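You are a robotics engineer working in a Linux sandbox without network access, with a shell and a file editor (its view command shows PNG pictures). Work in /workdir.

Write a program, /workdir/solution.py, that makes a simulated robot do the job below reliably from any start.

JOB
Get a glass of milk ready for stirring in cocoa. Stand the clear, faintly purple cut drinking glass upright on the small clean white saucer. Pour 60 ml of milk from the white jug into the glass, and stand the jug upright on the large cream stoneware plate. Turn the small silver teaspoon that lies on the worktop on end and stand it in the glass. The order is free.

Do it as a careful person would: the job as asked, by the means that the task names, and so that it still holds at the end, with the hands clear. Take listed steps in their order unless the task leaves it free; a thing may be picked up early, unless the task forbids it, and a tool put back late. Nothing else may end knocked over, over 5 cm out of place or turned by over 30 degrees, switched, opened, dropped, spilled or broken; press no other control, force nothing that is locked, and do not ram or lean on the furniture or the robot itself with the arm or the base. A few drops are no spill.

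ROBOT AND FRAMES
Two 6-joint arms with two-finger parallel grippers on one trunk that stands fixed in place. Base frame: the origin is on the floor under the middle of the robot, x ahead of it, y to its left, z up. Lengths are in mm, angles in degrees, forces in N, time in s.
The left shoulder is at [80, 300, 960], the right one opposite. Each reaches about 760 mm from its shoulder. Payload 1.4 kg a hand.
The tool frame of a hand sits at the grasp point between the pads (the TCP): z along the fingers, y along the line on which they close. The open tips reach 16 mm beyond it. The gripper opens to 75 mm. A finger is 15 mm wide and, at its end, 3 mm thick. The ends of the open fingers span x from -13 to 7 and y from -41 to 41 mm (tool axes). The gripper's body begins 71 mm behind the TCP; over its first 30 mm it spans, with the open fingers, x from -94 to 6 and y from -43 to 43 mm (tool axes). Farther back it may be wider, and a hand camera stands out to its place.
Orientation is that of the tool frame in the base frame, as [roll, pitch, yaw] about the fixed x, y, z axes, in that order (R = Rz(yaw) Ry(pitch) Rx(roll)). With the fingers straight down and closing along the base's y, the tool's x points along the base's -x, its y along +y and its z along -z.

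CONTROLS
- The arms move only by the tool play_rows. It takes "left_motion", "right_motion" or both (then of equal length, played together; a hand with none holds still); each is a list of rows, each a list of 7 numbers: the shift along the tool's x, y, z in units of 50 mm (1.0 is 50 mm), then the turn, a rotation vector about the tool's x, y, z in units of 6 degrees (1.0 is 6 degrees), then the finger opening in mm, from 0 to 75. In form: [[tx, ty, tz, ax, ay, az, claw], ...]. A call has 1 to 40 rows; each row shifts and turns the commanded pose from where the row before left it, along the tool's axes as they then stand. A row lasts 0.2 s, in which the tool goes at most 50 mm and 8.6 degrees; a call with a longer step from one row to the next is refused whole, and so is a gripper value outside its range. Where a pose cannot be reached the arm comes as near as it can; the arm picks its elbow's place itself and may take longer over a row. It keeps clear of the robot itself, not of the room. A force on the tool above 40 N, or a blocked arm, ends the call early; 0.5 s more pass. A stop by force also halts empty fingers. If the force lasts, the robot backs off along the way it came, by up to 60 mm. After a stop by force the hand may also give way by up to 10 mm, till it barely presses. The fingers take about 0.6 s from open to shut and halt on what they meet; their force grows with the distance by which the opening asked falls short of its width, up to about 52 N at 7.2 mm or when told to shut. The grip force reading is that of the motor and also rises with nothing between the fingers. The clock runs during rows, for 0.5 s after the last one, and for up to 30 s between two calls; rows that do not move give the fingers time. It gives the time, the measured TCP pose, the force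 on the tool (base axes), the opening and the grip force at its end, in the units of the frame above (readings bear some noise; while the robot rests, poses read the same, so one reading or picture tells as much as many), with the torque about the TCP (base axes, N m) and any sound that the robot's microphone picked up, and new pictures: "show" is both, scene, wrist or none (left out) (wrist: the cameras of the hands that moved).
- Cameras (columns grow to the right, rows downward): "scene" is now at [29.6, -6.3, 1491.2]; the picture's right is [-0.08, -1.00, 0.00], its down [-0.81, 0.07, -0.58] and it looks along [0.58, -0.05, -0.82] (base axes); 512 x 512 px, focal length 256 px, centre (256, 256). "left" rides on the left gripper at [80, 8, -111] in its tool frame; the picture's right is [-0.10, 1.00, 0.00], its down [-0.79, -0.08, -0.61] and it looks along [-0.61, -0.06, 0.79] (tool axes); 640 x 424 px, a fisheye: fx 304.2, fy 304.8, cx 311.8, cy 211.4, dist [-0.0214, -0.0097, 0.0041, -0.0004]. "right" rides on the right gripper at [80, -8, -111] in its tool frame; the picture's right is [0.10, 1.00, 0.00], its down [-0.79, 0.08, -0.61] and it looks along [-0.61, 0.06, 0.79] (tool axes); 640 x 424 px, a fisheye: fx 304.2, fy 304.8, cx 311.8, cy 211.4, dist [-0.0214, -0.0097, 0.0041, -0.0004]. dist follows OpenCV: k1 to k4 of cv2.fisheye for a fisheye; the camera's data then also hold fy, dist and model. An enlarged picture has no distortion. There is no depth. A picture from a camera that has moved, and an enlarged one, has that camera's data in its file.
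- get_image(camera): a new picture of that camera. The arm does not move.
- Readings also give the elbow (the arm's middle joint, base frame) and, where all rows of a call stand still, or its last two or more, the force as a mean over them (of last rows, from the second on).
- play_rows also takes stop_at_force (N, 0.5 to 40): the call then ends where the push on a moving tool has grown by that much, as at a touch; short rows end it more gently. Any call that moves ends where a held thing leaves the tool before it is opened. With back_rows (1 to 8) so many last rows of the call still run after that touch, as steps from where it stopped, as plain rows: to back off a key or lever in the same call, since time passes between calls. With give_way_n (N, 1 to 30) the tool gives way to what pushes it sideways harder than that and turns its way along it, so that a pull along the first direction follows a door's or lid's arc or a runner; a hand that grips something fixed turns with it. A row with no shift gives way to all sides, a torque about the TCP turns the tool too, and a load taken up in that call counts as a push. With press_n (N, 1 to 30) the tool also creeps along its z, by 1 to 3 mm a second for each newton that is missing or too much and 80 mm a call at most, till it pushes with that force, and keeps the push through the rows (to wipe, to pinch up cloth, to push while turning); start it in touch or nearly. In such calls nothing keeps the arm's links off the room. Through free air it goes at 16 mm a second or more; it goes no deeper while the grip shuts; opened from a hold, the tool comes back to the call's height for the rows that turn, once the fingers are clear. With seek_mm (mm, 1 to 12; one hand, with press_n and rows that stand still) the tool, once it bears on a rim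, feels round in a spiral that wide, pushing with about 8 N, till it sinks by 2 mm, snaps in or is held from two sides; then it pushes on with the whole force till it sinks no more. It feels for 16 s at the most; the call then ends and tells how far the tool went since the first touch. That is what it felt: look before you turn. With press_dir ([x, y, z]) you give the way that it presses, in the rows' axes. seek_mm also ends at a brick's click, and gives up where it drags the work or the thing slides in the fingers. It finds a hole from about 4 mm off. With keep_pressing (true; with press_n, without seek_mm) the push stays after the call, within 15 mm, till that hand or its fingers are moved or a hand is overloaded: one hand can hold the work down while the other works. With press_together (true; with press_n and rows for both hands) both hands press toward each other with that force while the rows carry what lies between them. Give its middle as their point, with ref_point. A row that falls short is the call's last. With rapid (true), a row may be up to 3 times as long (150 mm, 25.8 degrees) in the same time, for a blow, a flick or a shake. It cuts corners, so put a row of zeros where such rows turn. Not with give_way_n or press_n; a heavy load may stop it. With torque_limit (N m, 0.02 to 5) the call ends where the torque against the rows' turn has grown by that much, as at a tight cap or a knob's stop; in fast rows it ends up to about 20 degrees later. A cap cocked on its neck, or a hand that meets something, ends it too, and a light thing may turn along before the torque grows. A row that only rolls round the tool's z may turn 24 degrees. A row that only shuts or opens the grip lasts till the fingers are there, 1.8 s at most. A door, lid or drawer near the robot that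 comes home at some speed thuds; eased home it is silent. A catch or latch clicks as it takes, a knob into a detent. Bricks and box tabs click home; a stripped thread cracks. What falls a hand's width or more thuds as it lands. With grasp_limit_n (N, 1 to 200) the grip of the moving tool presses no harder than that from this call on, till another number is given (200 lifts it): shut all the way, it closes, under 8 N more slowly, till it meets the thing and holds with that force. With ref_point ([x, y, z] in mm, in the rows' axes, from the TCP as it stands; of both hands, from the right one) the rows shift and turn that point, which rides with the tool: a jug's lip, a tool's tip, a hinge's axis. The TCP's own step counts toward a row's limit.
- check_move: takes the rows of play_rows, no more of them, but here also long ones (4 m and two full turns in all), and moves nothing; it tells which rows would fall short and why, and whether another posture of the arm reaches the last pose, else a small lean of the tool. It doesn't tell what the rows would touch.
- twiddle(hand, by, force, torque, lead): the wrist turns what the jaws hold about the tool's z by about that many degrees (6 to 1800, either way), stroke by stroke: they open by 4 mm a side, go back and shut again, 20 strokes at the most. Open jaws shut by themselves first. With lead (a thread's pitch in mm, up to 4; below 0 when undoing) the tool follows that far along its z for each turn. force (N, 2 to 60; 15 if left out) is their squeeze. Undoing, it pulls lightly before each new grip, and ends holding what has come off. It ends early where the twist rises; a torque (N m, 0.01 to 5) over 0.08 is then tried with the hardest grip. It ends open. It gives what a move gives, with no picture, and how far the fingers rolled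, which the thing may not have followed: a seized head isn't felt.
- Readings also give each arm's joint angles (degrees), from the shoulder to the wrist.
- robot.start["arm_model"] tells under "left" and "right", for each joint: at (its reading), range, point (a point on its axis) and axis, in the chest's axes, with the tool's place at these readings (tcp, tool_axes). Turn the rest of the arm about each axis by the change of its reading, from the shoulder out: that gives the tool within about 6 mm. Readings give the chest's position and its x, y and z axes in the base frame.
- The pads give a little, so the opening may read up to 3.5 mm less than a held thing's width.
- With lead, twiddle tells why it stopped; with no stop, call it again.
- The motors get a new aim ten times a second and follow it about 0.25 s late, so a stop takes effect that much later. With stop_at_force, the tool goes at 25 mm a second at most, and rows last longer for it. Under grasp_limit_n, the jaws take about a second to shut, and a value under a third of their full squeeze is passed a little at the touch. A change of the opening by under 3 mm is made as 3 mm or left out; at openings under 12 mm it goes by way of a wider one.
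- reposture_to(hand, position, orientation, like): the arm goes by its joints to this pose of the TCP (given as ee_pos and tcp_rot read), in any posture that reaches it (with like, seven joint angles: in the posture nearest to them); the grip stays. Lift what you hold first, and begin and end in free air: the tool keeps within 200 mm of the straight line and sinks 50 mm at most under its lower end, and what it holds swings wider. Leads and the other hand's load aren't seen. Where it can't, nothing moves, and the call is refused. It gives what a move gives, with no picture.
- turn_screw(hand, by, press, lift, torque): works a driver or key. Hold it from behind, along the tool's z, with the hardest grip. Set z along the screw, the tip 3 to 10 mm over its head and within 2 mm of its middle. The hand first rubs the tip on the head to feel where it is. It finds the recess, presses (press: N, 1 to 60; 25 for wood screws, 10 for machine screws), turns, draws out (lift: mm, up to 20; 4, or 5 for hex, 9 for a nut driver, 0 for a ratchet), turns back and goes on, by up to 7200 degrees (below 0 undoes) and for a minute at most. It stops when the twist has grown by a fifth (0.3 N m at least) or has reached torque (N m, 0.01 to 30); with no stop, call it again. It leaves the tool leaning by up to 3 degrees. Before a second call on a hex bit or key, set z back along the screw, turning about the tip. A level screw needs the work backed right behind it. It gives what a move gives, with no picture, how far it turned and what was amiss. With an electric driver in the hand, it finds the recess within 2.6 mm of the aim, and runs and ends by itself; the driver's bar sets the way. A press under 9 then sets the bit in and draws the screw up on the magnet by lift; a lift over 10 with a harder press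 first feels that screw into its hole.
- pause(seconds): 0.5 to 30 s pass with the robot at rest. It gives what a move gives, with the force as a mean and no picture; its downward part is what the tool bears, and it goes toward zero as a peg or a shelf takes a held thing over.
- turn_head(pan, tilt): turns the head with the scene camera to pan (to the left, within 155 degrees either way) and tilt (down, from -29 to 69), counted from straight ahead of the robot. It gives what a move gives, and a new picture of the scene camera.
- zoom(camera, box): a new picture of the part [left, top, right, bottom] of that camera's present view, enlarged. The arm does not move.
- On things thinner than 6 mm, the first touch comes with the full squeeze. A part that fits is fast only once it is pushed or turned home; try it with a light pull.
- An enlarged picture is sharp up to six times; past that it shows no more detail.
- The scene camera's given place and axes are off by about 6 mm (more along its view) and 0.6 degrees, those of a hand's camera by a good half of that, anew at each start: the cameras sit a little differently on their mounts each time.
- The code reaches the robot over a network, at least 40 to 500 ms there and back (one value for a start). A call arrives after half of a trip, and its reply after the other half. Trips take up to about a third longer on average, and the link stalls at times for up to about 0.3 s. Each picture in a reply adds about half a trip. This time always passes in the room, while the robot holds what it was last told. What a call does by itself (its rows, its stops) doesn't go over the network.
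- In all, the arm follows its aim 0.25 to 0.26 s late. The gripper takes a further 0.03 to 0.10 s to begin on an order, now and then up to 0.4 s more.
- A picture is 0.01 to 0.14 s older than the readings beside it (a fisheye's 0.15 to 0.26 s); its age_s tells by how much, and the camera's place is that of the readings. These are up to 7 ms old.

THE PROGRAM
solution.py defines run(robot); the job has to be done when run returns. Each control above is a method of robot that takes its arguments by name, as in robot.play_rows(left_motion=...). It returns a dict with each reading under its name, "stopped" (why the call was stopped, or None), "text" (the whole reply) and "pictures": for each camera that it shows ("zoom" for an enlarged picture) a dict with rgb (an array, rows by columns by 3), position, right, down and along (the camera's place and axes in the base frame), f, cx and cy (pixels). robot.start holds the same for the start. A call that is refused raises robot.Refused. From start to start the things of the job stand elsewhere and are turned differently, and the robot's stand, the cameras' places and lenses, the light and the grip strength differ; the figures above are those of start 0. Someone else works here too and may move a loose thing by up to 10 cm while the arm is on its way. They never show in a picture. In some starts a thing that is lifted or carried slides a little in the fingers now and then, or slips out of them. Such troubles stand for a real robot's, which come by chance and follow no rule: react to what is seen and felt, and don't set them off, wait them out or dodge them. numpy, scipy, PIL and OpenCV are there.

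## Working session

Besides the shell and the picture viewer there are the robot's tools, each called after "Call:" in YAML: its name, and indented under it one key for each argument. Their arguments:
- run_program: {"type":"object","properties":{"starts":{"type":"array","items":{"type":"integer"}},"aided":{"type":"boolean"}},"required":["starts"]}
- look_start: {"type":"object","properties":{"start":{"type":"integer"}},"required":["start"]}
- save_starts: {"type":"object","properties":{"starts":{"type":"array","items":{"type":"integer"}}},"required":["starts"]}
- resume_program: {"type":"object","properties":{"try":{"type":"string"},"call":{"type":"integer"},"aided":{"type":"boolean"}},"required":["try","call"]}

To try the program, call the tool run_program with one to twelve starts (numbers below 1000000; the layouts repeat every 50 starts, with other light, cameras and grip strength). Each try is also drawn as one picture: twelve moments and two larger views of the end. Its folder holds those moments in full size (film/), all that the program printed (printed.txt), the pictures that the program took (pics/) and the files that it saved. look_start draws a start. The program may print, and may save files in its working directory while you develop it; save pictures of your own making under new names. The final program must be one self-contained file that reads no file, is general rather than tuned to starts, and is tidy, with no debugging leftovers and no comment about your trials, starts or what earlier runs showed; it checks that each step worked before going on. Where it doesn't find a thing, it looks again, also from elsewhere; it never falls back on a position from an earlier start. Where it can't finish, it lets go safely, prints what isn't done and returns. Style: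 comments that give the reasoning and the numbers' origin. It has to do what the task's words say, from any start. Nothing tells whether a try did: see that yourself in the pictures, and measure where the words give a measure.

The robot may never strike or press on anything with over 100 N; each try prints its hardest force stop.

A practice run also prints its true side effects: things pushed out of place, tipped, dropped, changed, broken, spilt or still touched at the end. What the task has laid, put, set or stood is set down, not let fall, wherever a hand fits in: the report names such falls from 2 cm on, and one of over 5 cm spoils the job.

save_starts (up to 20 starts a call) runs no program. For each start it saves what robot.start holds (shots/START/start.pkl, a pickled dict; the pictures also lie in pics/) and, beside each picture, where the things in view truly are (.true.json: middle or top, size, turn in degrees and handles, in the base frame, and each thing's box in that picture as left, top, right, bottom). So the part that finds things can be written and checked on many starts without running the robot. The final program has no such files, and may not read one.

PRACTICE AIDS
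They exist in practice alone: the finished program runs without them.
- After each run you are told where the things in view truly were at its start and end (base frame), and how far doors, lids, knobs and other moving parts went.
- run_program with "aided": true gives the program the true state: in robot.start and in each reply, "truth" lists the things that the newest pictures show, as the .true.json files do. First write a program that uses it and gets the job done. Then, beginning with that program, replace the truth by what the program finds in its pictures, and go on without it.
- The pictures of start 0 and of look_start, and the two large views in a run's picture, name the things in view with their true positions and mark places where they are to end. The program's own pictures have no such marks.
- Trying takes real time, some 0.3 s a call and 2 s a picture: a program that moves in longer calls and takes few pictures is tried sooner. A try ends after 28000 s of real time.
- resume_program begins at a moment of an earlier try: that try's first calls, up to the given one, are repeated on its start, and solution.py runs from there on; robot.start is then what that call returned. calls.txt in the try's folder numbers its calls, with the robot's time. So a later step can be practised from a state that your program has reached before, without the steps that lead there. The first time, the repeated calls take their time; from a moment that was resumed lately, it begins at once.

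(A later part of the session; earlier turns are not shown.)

Call:
run_program:
  starts: [11,34,52,27,30,31,33,38,8,3,7,18]
  aided: true

```text
start 11: the program ran to its end; ended at 571 s after 313 calls; force stops 0; side effects: none; picture: runs/028_start11/film.png
truly, at the start (base frame, mm): drinking glass middle [574.0, 106.0, 955.0], turned 16.0 degrees; saucer middle [473.0, -32.0, 910.0], turned 94.0 degrees; milk jug middle [672.0, -161.0, 950.0], turned 164.0 degrees; large stoneware plate middle [530.0, -430.0, 912.0], turned -90.0 degrees; teaspoon middle [435.0, 217.0, 907.0], turned -43.0 degrees; purple glass top [574.0, 106.0, 908.0], turned 16.0 degrees; dish brush middle [480.0, 550.0, 920.0], turned -90.0 degrees; notepad middle [697.0, -320.0, 904.0], turned -90.0 degrees; left crockery cupboard door middle [427.0, 293.0, 506.0], turned to 0.0 degrees (shut 0.0, open 108.0); mug middle [705.0, 132.0, 947.0], turned -115.0 degrees; side plate middle [742.0, 310.0, 910.0], turned -90.0 degrees; right crockery cupboard door middle [427.0, -115.0, 506.0], turned to 0.0 degrees (shut 0.0, open 108.0)
truly, at the end (base frame, mm): drinking glass middle [476.0, -31.0, 961.0], turned 10.0 degrees; saucer middle [474.0, -32.0, 910.0], turned 95.0 degrees; milk jug middle [520.0, -444.0, 958.0], turned -109.0 degrees; large stoneware plate middle [530.0, -430.0, 912.0], turned -90.0 degrees; teaspoon middle [489.0, -37.0, 981.0], turned 169.0 degrees; dish brush middle [480.0, 550.0, 920.0], turned -90.0 degrees; sink plug middle [680.0, 595.0, 914.0], turned -90.0 degrees; mug middle [725.0, -490.0, 947.0], turned -120.0 degrees
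truly, parts that move: left crockery cupboard door turns from 0 (shut) to 108 (open) degrees: 0 at the start, 0 to 0 on the way, 0 at the end; right crockery cupboard door turns from 0 (shut) to 108 (open) degrees: 0 at the start, 0 to 0 on the way, 0 at the end; kettle switch turns from 0 (shut) to 14 (open) degrees: 0 at the start, 0 to 0 on the way, 0 at the end; wall cupboard light button slides from 0 (shut) to 2 (open) mm: -0 at the start, -0 to -0 on the way, -0 at the end; kettle lid turns from 0 (shut) to 82 (open) degrees: -0 at the start, -0 to -0 on the way, -0 at the end; kitchen scale tare button slides from 0 (shut) to 2 (open) mm: -0 at the start, -0 to -0 on the way, -0 at the end
Trouble: the glass has slid in the fingers
Trouble: the jug has slid in the fingers
Trouble: the move was stopped: stopped in row 9 (left hand): the held thing left the tool; the commanded pose is now the measured one
Trouble: the move was stopped: stopped in row 4 (left hand): the held thing left the tool; the commanded pose is now the measured one
Done; the glass holds 63 ml of milk.

start 34: the program ran to its end; ended at 642 s after 346 calls; force stops 0; side effects: none; picture: runs/028_start34/film.png
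truly, at the start (base frame, mm): drinking glass middle [582.0, 190.0, 955.0], turned -43.0 degrees; saucer middle [647.0, -1.0, 910.0], turned -80.0 degrees; milk jug middle [591.0, -160.0, 950.0], turned 156.0 degrees; large stoneware plate middle [580.0, -380.0, 912.0], turned -90.0 degrees; teaspoon middle [472.0, 219.0, 907.0], turned -110.0 degrees; purple glass top [582.0, 190.0, 908.0], turned -43.0 degrees; dish brush middle [530.0, 600.0, 920.0], turned -90.0 degrees; mug middle [755.0, 182.0, 947.0], turned -115.0 degrees; left crockery cupboard door middle [477.0, 343.0, 506.0], turned to 0.0 degrees (shut 0.0, open 108.0); side plate middle [792.0, 360.0, 910.0], turned -90.0 degrees; notepad middle [747.0, -270.0, 904.0], turned -90.0 degrees
truly, at the end (base frame, mm): drinking glass middle [644.0, 2.0, 961.0], turned -43.0 degrees; saucer middle [646.0, 0.0, 910.0], turned -80.0 degrees; milk jug middle [571.0, -392.0, 958.0], turned -113.0 degrees; large stoneware plate middle [580.0, -380.0, 912.0], turned -90.0 degrees; teaspoon middle [644.0, 0.0, 976.0], turned 137.0 degrees; purple glass top [644.0, 2.0, 914.0], turned -43.0 degrees; dish brush middle [530.0, 600.0, 920.0], turned -90.0 degrees
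truly, parts that move: left crockery cupboard door turns from 0 (shut) to 108 (open) degrees: 0 at the start, 0 to 0 on the way, 0 at the end; kettle switch turns from 0 (shut) to 14 (open) degrees: 0 at the start, 0 to 0 on the way, 0 at the end; kettle lid turns from 0 (shut) to 82 (open) degrees: -0 at the start, -0 to -0 on the way, -0 at the end; kitchen scale tare button slides from 0 (shut) to 2 (open) mm: -0 at the start, -0 to -0 on the way, -0 at the end
Trouble: the jug has slid in the fingers
Trouble: the jug has slid in the fingers
Trouble: the move was stopped: stopped in row 6 (right hand): the held thing left the tool; the commanded pose is now the measured one
Trouble: the spoon is not in the fingers
Done; the glass holds 59 ml of milk.

start 52: the program ran to its end; ended at 832 s after 412 calls; force stops 0; side effects: none; picture: runs/028_start52/film.png
truly, at the start (base frame, mm): drinking glass middle [630.0, 335.0, 955.0], turned 12.0 degrees; saucer middle [568.0, 77.0, 910.0], turned 163.0 degrees; milk jug middle [732.0, -56.0, 950.0], turned 178.0 degrees; large stoneware plate middle [630.0, -330.0, 912.0], turned -90.0 degrees; teaspoon middle [544.0, 310.0, 907.0], turned 83.0 degrees; purple glass top [630.0, 335.0, 908.0], turned 12.0 degrees; dish brush middle [580.0, 650.0, 920.0], turned -90.0 degrees; notepad middle [797.0, -220.0, 904.0], turned -90.0 degrees; left crockery cupboard door middle [527.0, 393.0, 506.0], turned to 0.0 degrees (shut 0.0, open 108.0); mug middle [805.0, 232.0, 947.0], turned -115.0 degrees; mug middle [825.0, -390.0, 947.0], turned -120.0 degrees
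truly, at the end (base frame, mm): drinking glass middle [544.0, -89.0, 955.0], turned 14.0 degrees; saucer middle [568.0, 77.0, 910.0], turned 163.0 degrees; milk jug middle [621.0, -347.0, 958.0], turned -121.0 degrees; large stoneware plate middle [630.0, -330.0, 912.0], turned -90.0 degrees; teaspoon middle [563.0, 206.0, 908.0], turned 165.0 degrees; purple glass top [544.0, -89.0, 908.0], turned 14.0 degrees; dish brush middle [580.0, 650.0, 920.0], turned -90.0 degrees
truly, parts that move: left crockery cupboard door turns from 0 (shut) to 108 (open) degrees: 0 at the start, 0 to 0 on the way, 0 at the end; kitchen scale tare button slides from 0 (shut) to 2 (open) mm: -0 at the start, -0 to -0 on the way, -0 at the end; kettle switch turns from 0 (shut) to 14 (open) degrees: 0 at the start, 0 to 0 on the way, 0 at the end; kettle lid turns from 0 (shut) to 82 (open) degrees: -0 at the start, -0 to -0 on the way, -0 at the end
Trouble: the jug has slid in the fingers
Trouble: the jug has slid in the fingers
Trouble: the spoon is not where it was seen
Trouble: the move was stopped: stopped in row 3 (left hand): the held thing left the tool; the commanded pose is now the measured one
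Trouble: the move was stopped: stopped in row 11 (left hand): the held thing left the tool; the commanded pose is now the measured one
Trouble: the spoon is not in the fingers
Trouble: the spoon is not in the fingers
Trouble: the spoon is not in the fingers
Trouble: the spoon is not in the fingers
Trouble: the spoon is not in the fingers
Not done: the glass is not on the saucer; the spoon is not in the glass

start 27: the program ran to its end; ended at 413 s after 216 calls; force stops 0; side effects: none; picture: runs/028_start27/film.png
truly, at the start (base frame, mm): drinking glass middle [561.0, 372.0, 955.0], turned -8.0 degrees; saucer middle [631.0, 67.0, 910.0], turned -108.0 degrees; milk jug middle [549.0, -99.0, 950.0], turned -29.0 degrees; large stoneware plate middle [530.0, -330.0, 912.0], turned -90.0 degrees; teaspoon middle [503.0, 291.0, 907.0], turned 7.0 degrees; purple glass top [561.0, 372.0, 908.0], turned -8.0 degrees; dish brush middle [480.0, 650.0, 920.0], turned -90.0 degrees; notepad middle [697.0, -220.0, 904.0], turned -90.0 degrees; mug middle [705.0, 232.0, 947.0], turned -115.0 degrees; left crockery cupboard door middle [427.0, 393.0, 506.0], turned to 0.0 degrees (shut 0.0, open 108.0); mug middle [725.0, -390.0, 947.0], turned -120.0 degrees; side plate middle [742.0, 410.0, 910.0], turned -90.0 degrees
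truly, at the end (base frame, mm): drinking glass middle [632.0, 65.0, 961.0], turned -4.0 degrees; saucer middle [631.0, 67.0, 910.0], turned -108.0 degrees; milk jug middle [516.0, -346.0, 958.0], turned -107.0 degrees; large stoneware plate middle [530.0, -330.0, 912.0], turned -90.0 degrees; teaspoon middle [633.0, 61.0, 976.0], turned 165.0 degrees; dish brush middle [480.0, 650.0, 920.0], turned -90.0 degrees; sink plug middle [680.0, 695.0, 914.0], turned -90.0 degrees; kitchen scale tare button middle [669.0, -650.0, 919.0], slid to -0.0 (shut 0.0, open 2.0)
truly, parts that move: left crockery cupboard door turns from 0 (shut) to 108 (open) degrees: 0 at the start, 0 to 0 on the way, 0 at the end; kitchen scale tare button slides from 0 (shut) to 2 (open) mm: -0 at the start, -0 to -0 on the way, -0 at the end; kettle switch turns from 0 (shut) to 14 (open) degrees: 0 at the start, 0 to 0 on the way, 0 at the end; wall cupboard light button slides from 0 (shut) to 2 (open) mm: -0 at the start, -0 to -0 on the way, -0 at the end; kettle lid turns from 0 (shut) to 82 (open) degrees: -0 at the start, -0 to -0 on the way, -0 at the end
Done; the glass holds 61 ml of milk.

start 30: the program ran to its end; ended at 442 s after 232 calls; force stops 0; side effects: none; picture: runs/028_start30/film.png
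truly, at the start (base frame, mm): drinking glass middle [571.0, 359.0, 955.0], turned 67.0 degrees; saucer middle [605.0, 54.0, 910.0], turned -128.0 degrees; milk jug middle [528.0, -108.0, 950.0], turned 157.0 degrees; large stoneware plate middle [530.0, -330.0, 912.0], turned -90.0 degrees; teaspoon middle [455.0, 293.0, 907.0], turned -60.0 degrees; purple glass top [571.0, 359.0, 908.0], turned 67.0 degrees; dish brush middle [480.0, 650.0, 920.0], turned -90.0 degrees; notepad middle [697.0, -220.0, 904.0], turned -90.0 degrees; left crockery cupboard door middle [427.0, 393.0, 506.0], turned to 0.0 degrees (shut 0.0, open 108.0); mug middle [705.0, 232.0, 947.0], turned -115.0 degrees; mug middle [725.0, -390.0, 947.0], turned -120.0 degrees
truly, at the end (base frame, mm): drinking glass middle [607.0, 52.0, 961.0], turned 68.0 degrees; saucer middle [605.0, 54.0, 910.0], turned -128.0 degrees; milk jug middle [515.0, -342.0, 958.0], turned -131.0 degrees; large stoneware plate middle [530.0, -330.0, 912.0], turned -90.0 degrees; teaspoon middle [609.0, 50.0, 976.0], turned 162.0 degrees; dish brush middle [480.0, 650.0, 920.0], turned -90.0 degrees; sink plug middle [680.0, 695.0, 914.0], turned -90.0 degrees; kitchen scale tare button middle [669.0, -650.0, 919.0], slid to -0.0 (shut 0.0, open 2.0)
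truly, parts that move: left crockery cupboard door turns from 0 (shut) to 108 (open) degrees: 0 at the start, 0 to 0 on the way, 0 at the end; kitchen scale tare button slides from 0 (shut) to 2 (open) mm: -0 at the start, -0 to -0 on the way, -0 at the end; kettle switch turns from 0 (shut) to 14 (open) degrees: 0 at the start, 0 to 0 on the way, 0 at the end; kettle lid turns from 0 (shut) to 82 (open) degrees: -0 at the start, -0 to -0 on the way, -0 at the end; wall cupboard light button slides from 0 (shut) to 2 (open) mm: -0 at the start, -0 to -0 on the way, -0 at the end
Trouble: the jug has slid in the fingers
Done; the glass holds 65 ml of milk.

start 31: the program ran to its end; ended at 402 s after 192 calls; force stops 0; side effects: none; picture: runs/028_start31/film.png
truly, at the start (base frame, mm): drinking glass middle [568.0, 282.0, 955.0], turned -90.0 degrees; saucer middle [623.0, 99.0, 910.0], turned -72.0 degrees; milk jug middle [558.0, -57.0, 950.0], turned -32.0 degrees; large stoneware plate middle [530.0, -280.0, 912.0], turned -90.0 degrees; teaspoon middle [472.0, 368.0, 907.0], turned 118.0 degrees; purple glass top [568.0, 282.0, 908.0], turned -90.0 degrees; mug middle [705.0, 282.0, 947.0], turned -115.0 degrees; dish brush middle [480.0, 700.0, 920.0], turned -90.0 degrees; notepad middle [697.0, -170.0, 904.0], turned -90.0 degrees; left crockery cupboard door middle [427.0, 443.0, 506.0], turned to 0.0 degrees (shut 0.0, open 108.0); mug middle [725.0, -340.0, 947.0], turned -120.0 degrees
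truly, at the end (base frame, mm): drinking glass middle [623.0, 98.0, 961.0], turned -90.0 degrees; saucer middle [623.0, 99.0, 910.0], turned -72.0 degrees; milk jug middle [525.0, -291.0, 958.0], turned -94.0 degrees; large stoneware plate middle [530.0, -280.0, 912.0], turned -90.0 degrees; teaspoon middle [623.0, 94.0, 976.0], turned 144.0 degrees; purple glass top [623.0, 98.0, 914.0], turned -90.0 degrees; dish brush middle [480.0, 700.0, 920.0], turned -90.0 degrees; kitchen scale tare button middle [669.0, -600.0, 919.0], slid to -0.0 (shut 0.0, open 2.0)
truly, parts that move: left crockery cupboard door turns from 0 (shut) to 108 (open) degrees: 0 at the start, 0 to 0 on the way, 0 at the end; kitchen scale tare button slides from 0 (shut) to 2 (open) mm: -0 at the start, -0 to -0 on the way, -0 at the end; kettle switch turns from 0 (shut) to 14 (open) degrees: 0 at the start, 0 to 0 on the way, 0 at the end; kettle lid turns from 0 (shut) to 82 (open) degrees: -0 at the start, -0 to -0 on the way, -0 at the end; wall cupboard light button slides from 0 (shut) to 2 (open) mm: -0 at the start, -0 to -0 on the way, -0 at the end
Done; the glass holds 60 ml of milk.

start 33: the program ran to its end; ended at 410 s after 246 calls; force stops 0; side effects: none; picture: runs/028_start33/film.png
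truly, at the start (base frame, mm): drinking glass middle [549.0, 275.0, 955.0], turned 65.0 degrees; saucer middle [609.0, 61.0, 910.0], turned 90.0 degrees; milk jug middle [522.0, -105.0, 950.0], turned 156.0 degrees; large stoneware plate middle [530.0, -330.0, 912.0], turned -90.0 degrees; teaspoon middle [437.0, 238.0, 907.0], turned -97.0 degrees; purple glass top [549.0, 275.0, 908.0], turned 65.0 degrees; dish brush middle [480.0, 650.0, 920.0], turned -90.0 degrees; notepad middle [697.0, -220.0, 904.0], turned -90.0 degrees; left crockery cupboard door middle [427.0, 393.0, 506.0], turned to 0.0 degrees (shut 0.0, open 108.0); mug middle [705.0, 232.0, 947.0], turned -115.0 degrees; mug middle [725.0, -390.0, 947.0], turned -120.0 degrees; side plate middle [742.0, 410.0, 910.0], turned -90.0 degrees
truly, at the end (base frame, mm): drinking glass middle [609.0, 59.0, 961.0], turned 66.0 degrees; saucer middle [609.0, 61.0, 910.0], turned 90.0 degrees; milk jug middle [521.0, -349.0, 958.0], turned -112.0 degrees; large stoneware plate middle [530.0, -330.0, 912.0], turned -90.0 degrees; teaspoon middle [610.0, 57.0, 976.0], turned 146.0 degrees; dish brush middle [480.0, 650.0, 920.0], turned -90.0 degrees; sink plug middle [680.0, 695.0, 914.0], turned -90.0 degrees; kitchen scale tare button middle [669.0, -650.0, 919.0], slid to -0.0 (shut 0.0, open 2.0)
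truly, parts that move: left crockery cupboard door turns from 0 (shut) to 108 (open) degrees: 0 at the start, 0 to 0 on the way, 0 at the end; kitchen scale tare button slides from 0 (shut) to 2 (open) mm: -0 at the start, -0 to -0 on the way, -0 at the end; kettle switch turns from 0 (shut) to 14 (open) degrees: 0 at the start, 0 to 0 on the way, 0 at the end; wall cupboard light button slides from 0 (shut) to 2 (open) mm: -0 at the start, -0 to -0 on the way, -0 at the end; kettle lid turns from 0 (shut) to 82 (open) degrees: -0 at the start, -0 to -0 on the way, -0 at the end
Trouble: the glass has slid in the fingers
Done; the glass holds 60 ml of milk.

start 38: the program ran to its end; ended at 344 s after 190 calls; force stops 0; side effects: none; picture: runs/028_start38/film.png
truly, at the start (base frame, mm): drinking glass middle [522.0, 287.0, 955.0], turned -85.0 degrees; saucer middle [447.0, 131.0, 910.0], turned 155.0 degrees; milk jug middle [431.0, -49.0, 950.0], turned -21.0 degrees; large stoneware plate middle [480.0, -280.0, 912.0], turned -90.0 degrees; teaspoon middle [452.0, 306.0, 907.0], turned 88.0 degrees; purple glass top [522.0, 287.0, 908.0], turned -85.0 degrees; mug middle [655.0, 282.0, 947.0], turned -115.0 degrees; dish brush middle [430.0, 700.0, 920.0], turned -90.0 degrees; kitchen scale tare button middle [619.0, -600.0, 919.0], slid to -0.0 (shut 0.0, open 2.0); side plate middle [692.0, 460.0, 910.0], turned -90.0 degrees
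truly, at the end (base frame, mm): drinking glass middle [450.0, 131.0, 961.0], turned -83.0 degrees; saucer middle [447.0, 131.0, 910.0], turned 155.0 degrees; milk jug middle [479.0, -295.0, 958.0], turned -97.0 degrees; large stoneware plate middle [480.0, -280.0, 912.0], turned -90.0 degrees; teaspoon middle [450.0, 129.0, 976.0], turned 129.0 degrees; purple glass top [450.0, 131.0, 914.0], turned -83.0 degrees; dish brush middle [430.0, 700.0, 920.0], turned -90.0 degrees; kitchen scale tare button middle [619.0, -600.0, 919.0], slid to -0.0 (shut 0.0, open 2.0); sink plug middle [630.0, 745.0, 914.0], turned -90.0 degrees; mug middle [675.0, -340.0, 947.0], turned -120.0 degrees; side plate middle [692.0, 460.0, 910.0], turned -90.0 degrees; kitchen scale middle [705.0, -545.0, 909.0], turned -90.0 degrees; block of cheese middle [720.0, -551.0, 933.0], turned -90.0 degrees
truly, parts that move: kitchen scale tare button slides from 0 (shut) to 2 (open) mm: -0 at the start, -0 to -0 on the way, -0 at the end; kettle switch turns from 0 (shut) to 14 (open) degrees: 0 at the start, 0 to 0 on the way, 0 at the end; kettle lid turns from 0 (shut) to 82 (open) degrees: -0 at the start, -0 to -0 on the way, -0 at the end; wall cupboard light button slides from 0 (shut) to 2 (open) mm: -0 at the start, -0 to -0 on the way, -0 at the end
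Done; the glass holds 58 ml of milk.

start 8: the program ran to its end; ended at 503 s after 245 calls; force stops 0; side effects: none; picture: runs/028_start8/film.png
truly, at the start (base frame, mm): drinking glass middle [599.0, 356.0, 955.0], turned 147.0 degrees; saucer middle [725.0, 4.0, 910.0], turned 136.0 degrees; milk jug middle [552.0, -100.0, 950.0], turned 55.0 degrees; large stoneware plate middle [630.0, -330.0, 912.0], turned -90.0 degrees; teaspoon middle [555.0, 173.0, 907.0], turned -36.0 degrees; purple glass top [599.0, 356.0, 908.0], turned 147.0 degrees; dish brush middle [580.0, 650.0, 920.0], turned -90.0 degrees; notepad middle [797.0, -220.0, 904.0], turned -90.0 degrees; mug middle [825.0, -390.0, 947.0], turned -120.0 degrees
truly, at the end (base frame, mm): drinking glass middle [724.0, 3.0, 961.0], turned 147.0 degrees; saucer middle [725.0, 4.0, 910.0], turned 136.0 degrees; milk jug middle [612.0, -323.0, 958.0], turned -169.0 degrees; large stoneware plate middle [630.0, -330.0, 912.0], turned -90.0 degrees; teaspoon middle [724.0, -1.0, 976.0], turned 160.0 degrees; purple glass top [724.0, 3.0, 914.0], turned 147.0 degrees; dish brush middle [580.0, 650.0, 920.0], turned -90.0 degrees
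truly, parts that move: kitchen scale tare button slides from 0 (shut) to 2 (open) mm: -0 at the start, -0 to -0 on the way, -0 at the end; kettle switch turns from 0 (shut) to 14 (open) degrees: 0 at the start, 0 to 0 on the way, 0 at the end; kettle lid turns from 0 (shut) to 82 (open) degrees: -0 at the start, -0 to -0 on the way, -0 at the end; left crockery cupboard door turns from 0 (shut) to 108 (open) degrees: 0 at the start, 0 to 0 on the way, 0 at the end
Trouble: the plate is out of reach
Done; the glass holds 59 ml of milk.

start 3: the program ran to its end; ended at 563 s after 300 calls; force stops 0; side effects: none; picture: runs/028_start3/film.png
truly, at the start (base frame, mm): drinking glass middle [587.0, 215.0, 955.0], turned 95.0 degrees; saucer middle [671.0, 9.0, 910.0], turned 82.0 degrees; milk jug middle [510.0, -56.0, 950.0], turned 15.0 degrees; large stoneware plate middle [530.0, -330.0, 912.0], turned -90.0 degrees; teaspoon middle [441.0, 313.0, 907.0], turned 154.0 degrees; purple glass top [587.0, 215.0, 908.0], turned 95.0 degrees; dish brush middle [480.0, 650.0, 920.0], turned -90.0 degrees; notepad middle [697.0, -220.0, 904.0], turned -90.0 degrees; left crockery cupboard door middle [427.0, 393.0, 506.0], turned to 0.0 degrees (shut 0.0, open 108.0); mug middle [705.0, 232.0, 947.0], turned -115.0 degrees; mug middle [725.0, -390.0, 947.0], turned -120.0 degrees
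truly, at the end (base frame, mm): drinking glass middle [673.0, 5.0, 961.0], turned 94.0 degrees; saucer middle [672.0, 7.0, 910.0], turned 83.0 degrees; milk jug middle [525.0, -344.0, 958.0], turned -94.0 degrees; large stoneware plate middle [530.0, -330.0, 912.0], turned -90.0 degrees; teaspoon middle [682.0, -1.0, 979.0], turned 167.0 degrees; purple glass top [673.0, 5.0, 914.0], turned 94.0 degrees; dish brush middle [480.0, 650.0, 920.0], turned -90.0 degrees; kitchen scale tare button middle [669.0, -650.0, 919.0], slid to -0.0 (shut 0.0, open 2.0); sink plug middle [680.0, 695.0, 914.0], turned -90.0 degrees
truly, parts that move: left crockery cupboard door turns from 0 (shut) to 108 (open) degrees: 0 at the start, 0 to 0 on the way, 0 at the end; kitchen scale tare button slides from 0 (shut) to 2 (open) mm: -0 at the start, -0 to -0 on the way, -0 at the end; kettle switch turns from 0 (shut) to 14 (open) degrees: 0 at the start, 0 to 0 on the way, 0 at the end; kettle lid turns from 0 (shut) to 82 (open) degrees: -0 at the start, -0 to -0 on the way, -0 at the end; wall cupboard light button slides from 0 (shut) to 2 (open) mm: -0 at the start, -0 to -0 on the way, -0 at the end
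Trouble: the glass is not where it was seen
Trouble: the jug has slid in the fingers
Trouble: the jug has slid in the fingers
Done; the glass holds 63 ml of milk.

start 7: the program ran to its end; ended at 593 s after 290 calls; force stops 12, the hardest at 40 N; side effects: none; picture: runs/028_start7/film.png
truly, at the start (base frame, mm): drinking glass middle [673.0, 298.0, 955.0], turned -67.0 degrees; saucer middle [639.0, 153.0, 910.0], turned -95.0 degrees; milk jug middle [577.0, -76.0, 950.0], turned -82.0 degrees; large stoneware plate middle [630.0, -330.0, 912.0], turned -90.0 degrees; teaspoon middle [516.0, 339.0, 907.0], turned 86.0 degrees; purple glass top [673.0, 298.0, 908.0], turned -67.0 degrees; dish brush middle [580.0, 650.0, 920.0], turned -90.0 degrees; notepad middle [797.0, -220.0, 904.0], turned -90.0 degrees; left crockery cupboard door middle [527.0, 393.0, 506.0], turned to 0.0 degrees (shut 0.0, open 108.0); mug middle [805.0, 232.0, 947.0], turned -115.0 degrees; mug middle [825.0, -390.0, 947.0], turned -120.0 degrees
truly, at the end (base frame, mm): drinking glass middle [636.0, 150.0, 961.0], turned -72.0 degrees; saucer middle [638.0, 152.0, 910.0], turned -96.0 degrees; milk jug middle [621.0, -349.0, 958.0], turned -113.0 degrees; large stoneware plate middle [630.0, -330.0, 912.0], turned -90.0 degrees; teaspoon middle [637.0, 148.0, 976.0], turned 140.0 degrees; purple glass top [636.0, 150.0, 914.0], turned -72.0 degrees; dish brush middle [580.0, 650.0, 920.0], turned -90.0 degrees
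truly, parts that move: left crockery cupboard door turns from 0 (shut) to 108 (open) degrees: 0 at the start, 0 to 0 on the way, 0 at the end; kitchen scale tare button slides from 0 (shut) to 2 (open) mm: -0 at the start, -0 to -0 on the way, -0 at the end; kettle switch turns from 0 (shut) to 14 (open) degrees: 0 at the start, 0 to 0 on the way, 0 at the end; kettle lid turns from 0 (shut) to 82 (open) degrees: -0 at the start, -0 to -0 on the way, -0 at the end
Trouble: the move was stopped: stopped in row 1 (right hand): the force on the tool passed its limit at 40 N (the readings are from after the stop); the commanded pose is now the measured one
Trouble: the move was stopped: stopped in row 7 (right hand): the force on the tool passed its limit at 40 N (the readings are from after the stop); the commanded pose is now the measured one
Trouble: the move was stopped: stopped in row 8 (right hand): the force on the tool passed its limit at 40 N (the readings are from after the stop); the commanded pose is now the measured one
Trouble: the move was stopped: stopped in row 6 (right hand): the force on the tool passed its limit at 40 N (the readings are from after the stop); the commanded pose is now the measured one
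Trouble: the move was stopped: stopped in row 1 (right hand): the force on the tool passed its limit at 40 N (the readings are from after the stop); the commanded pose is now the measured one
Trouble: the move was stopped: stopped in row 6 (right hand): the force on the tool passed its limit at 40 N (the readings are from after the stop); the commanded pose is now the measured one
Trouble: the move was stopped: stopped in row 5 (right hand): the force on the tool passed its limit at 40 N (the readings are from after the stop); the commanded pose is now the measured one
Trouble: the move was stopped: stopped in row 6 (right hand): the force on the tool passed its limit at 40 N (the readings are from after the stop); the commanded pose is now the measured one
Trouble: the move was stopped: stopped in row 1 (right hand): the force on the tool passed its limit at 40 N (the readings are from after the stop); the commanded pose is now the measured one
Trouble: the move was stopped: stopped in row 5 (right hand): the force on the tool passed its limit at 40 N (the readings are from after the stop); the commanded pose is now the measured one
Trouble: the move was stopped: stopped in row 7 (right hand): the force on the tool passed its limit at 40 N (the readings are from after the stop); the commanded pose is now the measured one
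Trouble: the move was stopped: stopped in row 6 (right hand): the force on the tool passed its limit at 40 N (the readings are from after the stop); the commanded pose is now the measured one
Done; the glass holds 58 ml of milk.

start 18: the program ran to its end; ended at 435 s after 218 calls; force stops 0; side effects: none; picture: runs/028_start18/film.png
truly, at the start (base frame, mm): drinking glass middle [571.0, 446.0, 955.0], turned -129.0 degrees; saucer middle [462.0, 195.0, 910.0], turned 170.0 degrees; milk jug middle [552.0, 34.0, 950.0], turned -2.0 degrees; large stoneware plate middle [530.0, -230.0, 912.0], turned -90.0 degrees; teaspoon middle [458.0, 399.0, 907.0], turned -64.0 degrees; purple glass top [571.0, 446.0, 908.0], turned -129.0 degrees; mug middle [705.0, 332.0, 947.0], turned -115.0 degrees; mug middle [725.0, -290.0, 947.0], turned -120.0 degrees; notepad middle [697.0, -120.0, 904.0], turned -90.0 degrees; left crockery cupboard door middle [427.0, 493.0, 506.0], turned to 0.0 degrees (shut 0.0, open 108.0); kitchen scale tare button middle [669.0, -550.0, 919.0], slid to -0.0 (shut 0.0, open 2.0)
truly, at the end (base frame, mm): drinking glass middle [462.0, 195.0, 961.0], turned -130.0 degrees; saucer middle [462.0, 195.0, 910.0], turned 170.0 degrees; milk jug middle [525.0, -246.0, 958.0], turned -95.0 degrees; large stoneware plate middle [530.0, -230.0, 912.0], turned -90.0 degrees; teaspoon middle [463.0, 193.0, 976.0], turned 132.0 degrees; purple glass top [462.0, 195.0, 914.0], turned -130.0 degrees; dish brush middle [480.0, 750.0, 920.0], turned -90.0 degrees; kitchen scale tare button middle [669.0, -550.0, 919.0], slid to -0.0 (shut 0.0, open 2.0)
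truly, parts that move: left crockery cupboard door turns from 0 (shut) to 108 (open) degrees: 0 at the start, 0 to 0 on the way, 0 at the end; kitchen scale tare button slides from 0 (shut) to 2 (open) mm: -0 at the start, -0 to -0 on the way, -0 at the end; kettle switch turns from 0 (shut) to 14 (open) degrees: 0 at the start, 0 to 0 on the way, 0 at the end; kettle lid turns from 0 (shut) to 82 (open) degrees: -0 at the start, -0 to -0 on the way, -0 at the end
Done; the glass holds 60 ml of milk.
```

```bash
cd /workdir/runs; grep -nE 'STOP|TROUBLE|==|off' 028_start7/notes.txt | cut -c1-110 | head -70
```

```text
7:26 t65 == shift jug right 6.1 [ 629. -328.  908.]
24:50 t124 == shift glass left 3.8 [568. -44. 900.]
41:73 t170 == pour jug right 0.0 [ 622. -153.  925.]
51:90 t209 STOP stopped in row 1 (right hand): the force on the tool passed its limit at 40 N (the readings ar
52:90 t209 TROUBLE the move was stopped: stopped in row 1 (right hand): the force on the tool passed its limi
53:90 t209 == recover
54:91 t211 STOP stopped in row 7 (right hand): the force on the tool passed its limit at 40 N (the readings ar
55:92 t213 STOP stopped in row 8 (right hand): the force on the tool passed its limit at 40 N (the readings ar
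56:93 t215 STOP stopped in row 6 (right hand): the force on the tool passed its limit at 40 N (the readings ar
57:94 t219 off right 13 2.1
64:104 t235 == pour jug right 0.0 [ 621. -153.  925.]
72:121 t273 off right 14 1.9
73:122 t274 STOP stopped in row 1 (right hand): the force on the tool passed its limit at 40 N (the readings a
74:122 t274 TROUBLE the move was stopped: stopped in row 1 (right hand): the force on the tool passed its limi
75:122 t274 == recover
76:123 t276 STOP stopped in row 6 (right hand): the force on the tool passed its limit at 40 N (the readings a
77:124 t278 STOP stopped in row 5 (right hand): the force on the tool passed its limit at 40 N (the readings a
78:125 t280 STOP stopped in row 6 (right hand): the force on the tool passed its limit at 40 N (the readings a
79:126 t283 off right 15 2.9
81:129 t288 off right 14 3.1
87:136 t299 == pour jug right 0.0 [ 621. -153.  925.]
95:151 t336 off right 16 2.5
96:152 t337 STOP stopped in row 1 (right hand): the force on the tool passed its limit at 40 N (the readings a
97:152 t337 TROUBLE the move was stopped: stopped in row 1 (right hand): the force on the tool passed its limi
98:152 t337 == recover
99:153 t339 STOP stopped in row 5 (right hand): the force on the tool passed its limit at 40 N (the readings a
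100:154 t341 STOP stopped in row 7 (right hand): the force on the tool passed its limit at 40 N (the readings 
101:155 t343 STOP stopped in row 6 (right hand): the force on the tool passed its limit at 40 N (the readings 
108:166 t363 == pour jug right 0.0 [ 621. -153.  925.]
152:242 t497 == stand_spoon spoon left 3.5 [583. -49. 932.]
162:263 t543 == shift glass left 3.1 [634. 153. 906.]
```

```bash
cd /workdir/runs; grep -E 'spoon|TROUBLE|gripped' 028_start52/notes.txt | tail -62 | cut -c1-140
```

```text
88 t188 find spoon 0.56 [554. 361. 900.] err [4.1 2.7 0. ] -3 
98 t216 gripped 60.7 84.0
101 t221 TROUBLE the jug has slid in the fingers
123 t250 find spoon 0.55 [554. 361. 900.] err [4.1 2.8 0. ] -3 
130 t273 gripped 60.7 89.0
145 t294 find spoon 0.55 [554. 361. 900.] err [4.1 2.5 0. ] -3 
153 t315 gripped 66.3 92.0
172 t344 find spoon 0.55 [554. 361. 900.] err [4.1 2.8 0. ] -3 
185 t372 gripped 62.9 76.0
267 t498 find spoon 0.56 [554. 361. 900.] err [4.1 2.8 0. ] -3 
267 t498 == shift spoon left 12.1 [579. 342. 900.]
269 t512 confirm spoon 0.01 [548. 363. 897.] err [ 2.  92.9 -2.6] -12 moved [-6.2  2.1] rival 0.50
269 t512 TROUBLE the spoon is not where it was seen
274 t517 find spoon 0.53 [548. 273. 900.] err [2.2 2.2 0. ] -2 
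274 t517 == shift spoon left 12.0 [576. 342. 900.]
276 t532 confirm spoon 0.57 [546. 273. 899.] err [ 0.5  2.  -1.3] -1 moved [-1.6 -0.1] rival 0.57
281 t540 at grip spoon left [-0.3  0.5  4.1] 0.9 w 32.5
282 t541 gripped 4.7 16.0
287 t549 at set spoon left [-0.6  0.2  0.4] 0.5 w 4.7
294 t556 find spoon 0.51 [569. 342. 900.] err [0.9 1.9 3. ] 0 TILT 13 
294 t556 == stand_spoon spoon left 6.3 [546. -93. 932.]
296 t570 confirm spoon 0.51 [567. 341. 900.] err [-1.3  0.5  2.6] 4 TILT 13 moved [-2.2 -1.4] rival 0.51
300 t577 at grip spoon left [-1.2 -1.6 -3.4] 0.6 w 31.7
301 t579 gripped 7.2 19.0
302 t580 TROUBLE the move was stopped: stopped in row 3 (left hand): the held thing left the tool; the comm
309 t590 find spoon 0.51 [579. 342. 900.] err [3.1 3.  3. ] 0 TILT 13 
309 t590 == shift spoon left 15.0 [606. 312. 900.]
311 t603 confirm spoon 0.44 [576. 342. 897.] err [ 0.8  3.1 -0.1] 2 TILT 13 moved [-2.4  0. ] rival 0.44
316 t610 at grip spoon left [-4.2 -2.4 -2.5] 0.6 w 32.1
317 t611 gripped 5.5 16.0
328 t630 at set spoon left [-2.7 -0.1 -1.5] 0.1 w 5.5
335 t638 find spoon 0.51 [605. 308. 900.] err [3.1 2.  3. ] 4 TILT 13 
335 t638 == stand_spoon spoon left 5.6 [546. -92. 932.]
337 t650 confirm spoon 0.56 [603. 305. 900.] err [ 1.5 -0.6  3.1] 1 TILT 13 moved [-1.6 -2.6] rival 0.56
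339 t655 at grip spoon left [-1.3  1.3 -3.1] 0.1 w 32.5
340 t656 gripped 7.6 19.0
342 t662 TROUBLE the move was stopped: stopped in row 11 (left hand): the held thing left the tool; the com
349 t669 find spoon 0.49 [503. 217. 900.] err [-3.2 -1.7  3. ] 0 TILT 176 
349 t669 == shift spoon left 23.1 [554. 251. 900.]
351 t686 confirm spoon 0.39 [503. 223. 899.] err [-3.8  3.5  1.6] -3 TILT 176 moved [-0.5  5.2] rival 0.39
353 t691 at grip spoon left [-4.6  1.7  3.8] 0.2 w 32.0
354 t692 TROUBLE the spoon is not in the fingers
361 t700 find spoon 0.58 [506. 215. 900.] err [-2.6 -2.1  3. ] 2 TILT 176 
361 t700 == shift spoon left 25.7 [554. 251. 900.]
363 t716 confirm spoon 0.47 [510. 222. 899.] err [1.3 5.1 2.4] -5 TILT 176 moved [3.9 7.2] rival 0.47
367 t722 at grip spoon left [-6.5  6.3 17.4] 0.9 w 32.0
368 t724 TROUBLE the spoon is not in the fingers
375 t732 find spoon 0.58 [505. 212. 900.] err [-4.5 -4.2  3. ] 5 TILT 176 
375 t732 == shift spoon left 24.5 [546. 302. 900.]
377 t751 confirm spoon 0.48 [506. 221. 898.] err [-2.6  4.3  1.3] -3 TILT 176 moved [1.9 8.6] rival 0.48
379 t756 at grip spoon left [-1.6  2.2  0.2] 0.3 w 32.0
380 t757 TROUBLE the spoon is not in the fingers
387 t765 find spoon 0.60 [505. 212. 900.] err [-5.2 -5.7  3. ] 6 TILT 176 
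387 t765 == shift spoon left 25.8 [546. 302. 900.]
389 t782 confirm spoon 0.46 [507. 221. 899.] err [-2.9  3.6  1.8] -2 TILT 176 moved [2.3 9.4] rival 0.46
392 t787 at grip spoon left [-1.3  3.   0.5] 0.5 w 32.0
393 t788 TROUBLE the spoon is not in the fingers
400 t796 find spoon 0.58 [506. 211. 900.] err [-6.9 -5.3  3. ] 7 TILT 176 
400 t796 == shift spoon left 27.4 [545. 302. 900.]
402 t815 confirm spoon 0.46 [509. 221. 899.] err [-4.2  4.4  1.5] -2 TILT 176 moved [2.7 9.7] rival 0.46
407 t822 at grip spoon left [-1.8  1.4  0.5] 0.5 w 31.9
408 t824 TROUBLE the spoon is not in the fingers
```

```bash
cd /workdir/dev; cat t50.py; python t50.py 028_start7 84 96 right jug | cut -c1-220
```

```text
from lib import *
run=sys.argv[1]; h=sys.argv[4] if len(sys.argv)>4 else 'right'; nm=sys.argv[5] if len(sys.argv)>5 else 'milk jug'
L,N=notes(run)
for i in range(int(sys.argv[2]),int(sys.argv[3])):
    n,k,r=L[i]
    if h+'_ee_pos' not in r: continue
    t={x['name']:x for x in r.get('truth') or []}
    j=t.get(nm)
    print(i,n[:4],len(k.get(h+'_motion',[])),np.round(r[h+'_ee_pos']).astype(int),np.round(r[h+'_joint angles']).astype(int),np.round(r[h+'_contact_force']).astype(int),r[h+'_grip_width'],r['stopped'] and r['stopped'][:40] or '', j and (np.round(j['centre']).astype(int).tolist(),j['tilt']))
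84 play 2 [ 625 -326 1004] [ -5  28   0  80  18  78 -13] [0 0 2] 62.0  None
86 play 7 [ 626 -325 1034] [ -5  28   0  73  24  78 -13] [-2  1 -6] 62.0  None
87 play 5 [ 623 -262 1036] [ -1  30   0  68  31  66 -25] [-4  1 -4] 62.0  None
88 play 5 [ 621 -197 1034] [  3  38   0  54  42  56 -37] [-9  0 -7] 62.0  None
89 play 15 [ 620 -147 1036] [  7  55   0  22  65  48 -50] [-10  -2  -7] 62.0  None
90 play 1 [ 607 -150  988] [  7  56   0  27  67  49 -50] [11  1  2] 62.0 stopped in row 1 (right hand): the force None
91 play 12 [ 602 -150  993] [  7  56   0  26  69  49 -50] [7 0 1] 62.0 stopped in row 7 (right hand): the force None
92 play 11 [ 595 -151  987] [  7  56   0  26  71  48 -50] [11  1  3] 62.0 stopped in row 8 (right hand): the force None
93 play 11 [ 597 -152  999] [  6  56   0  26  71  48 -51] [12  1  1] 62.0 stopped in row 6 (right hand): the force None
94 play 13 [ 588 -152 1006] [  7  36   0  62  43  48 -51] [13 -1  0] 62.0  None
95 play 2 [ 583 -155  992] [  7  36   0  64  43  49 -51] [ 3  0 -1] 62.0  None
```

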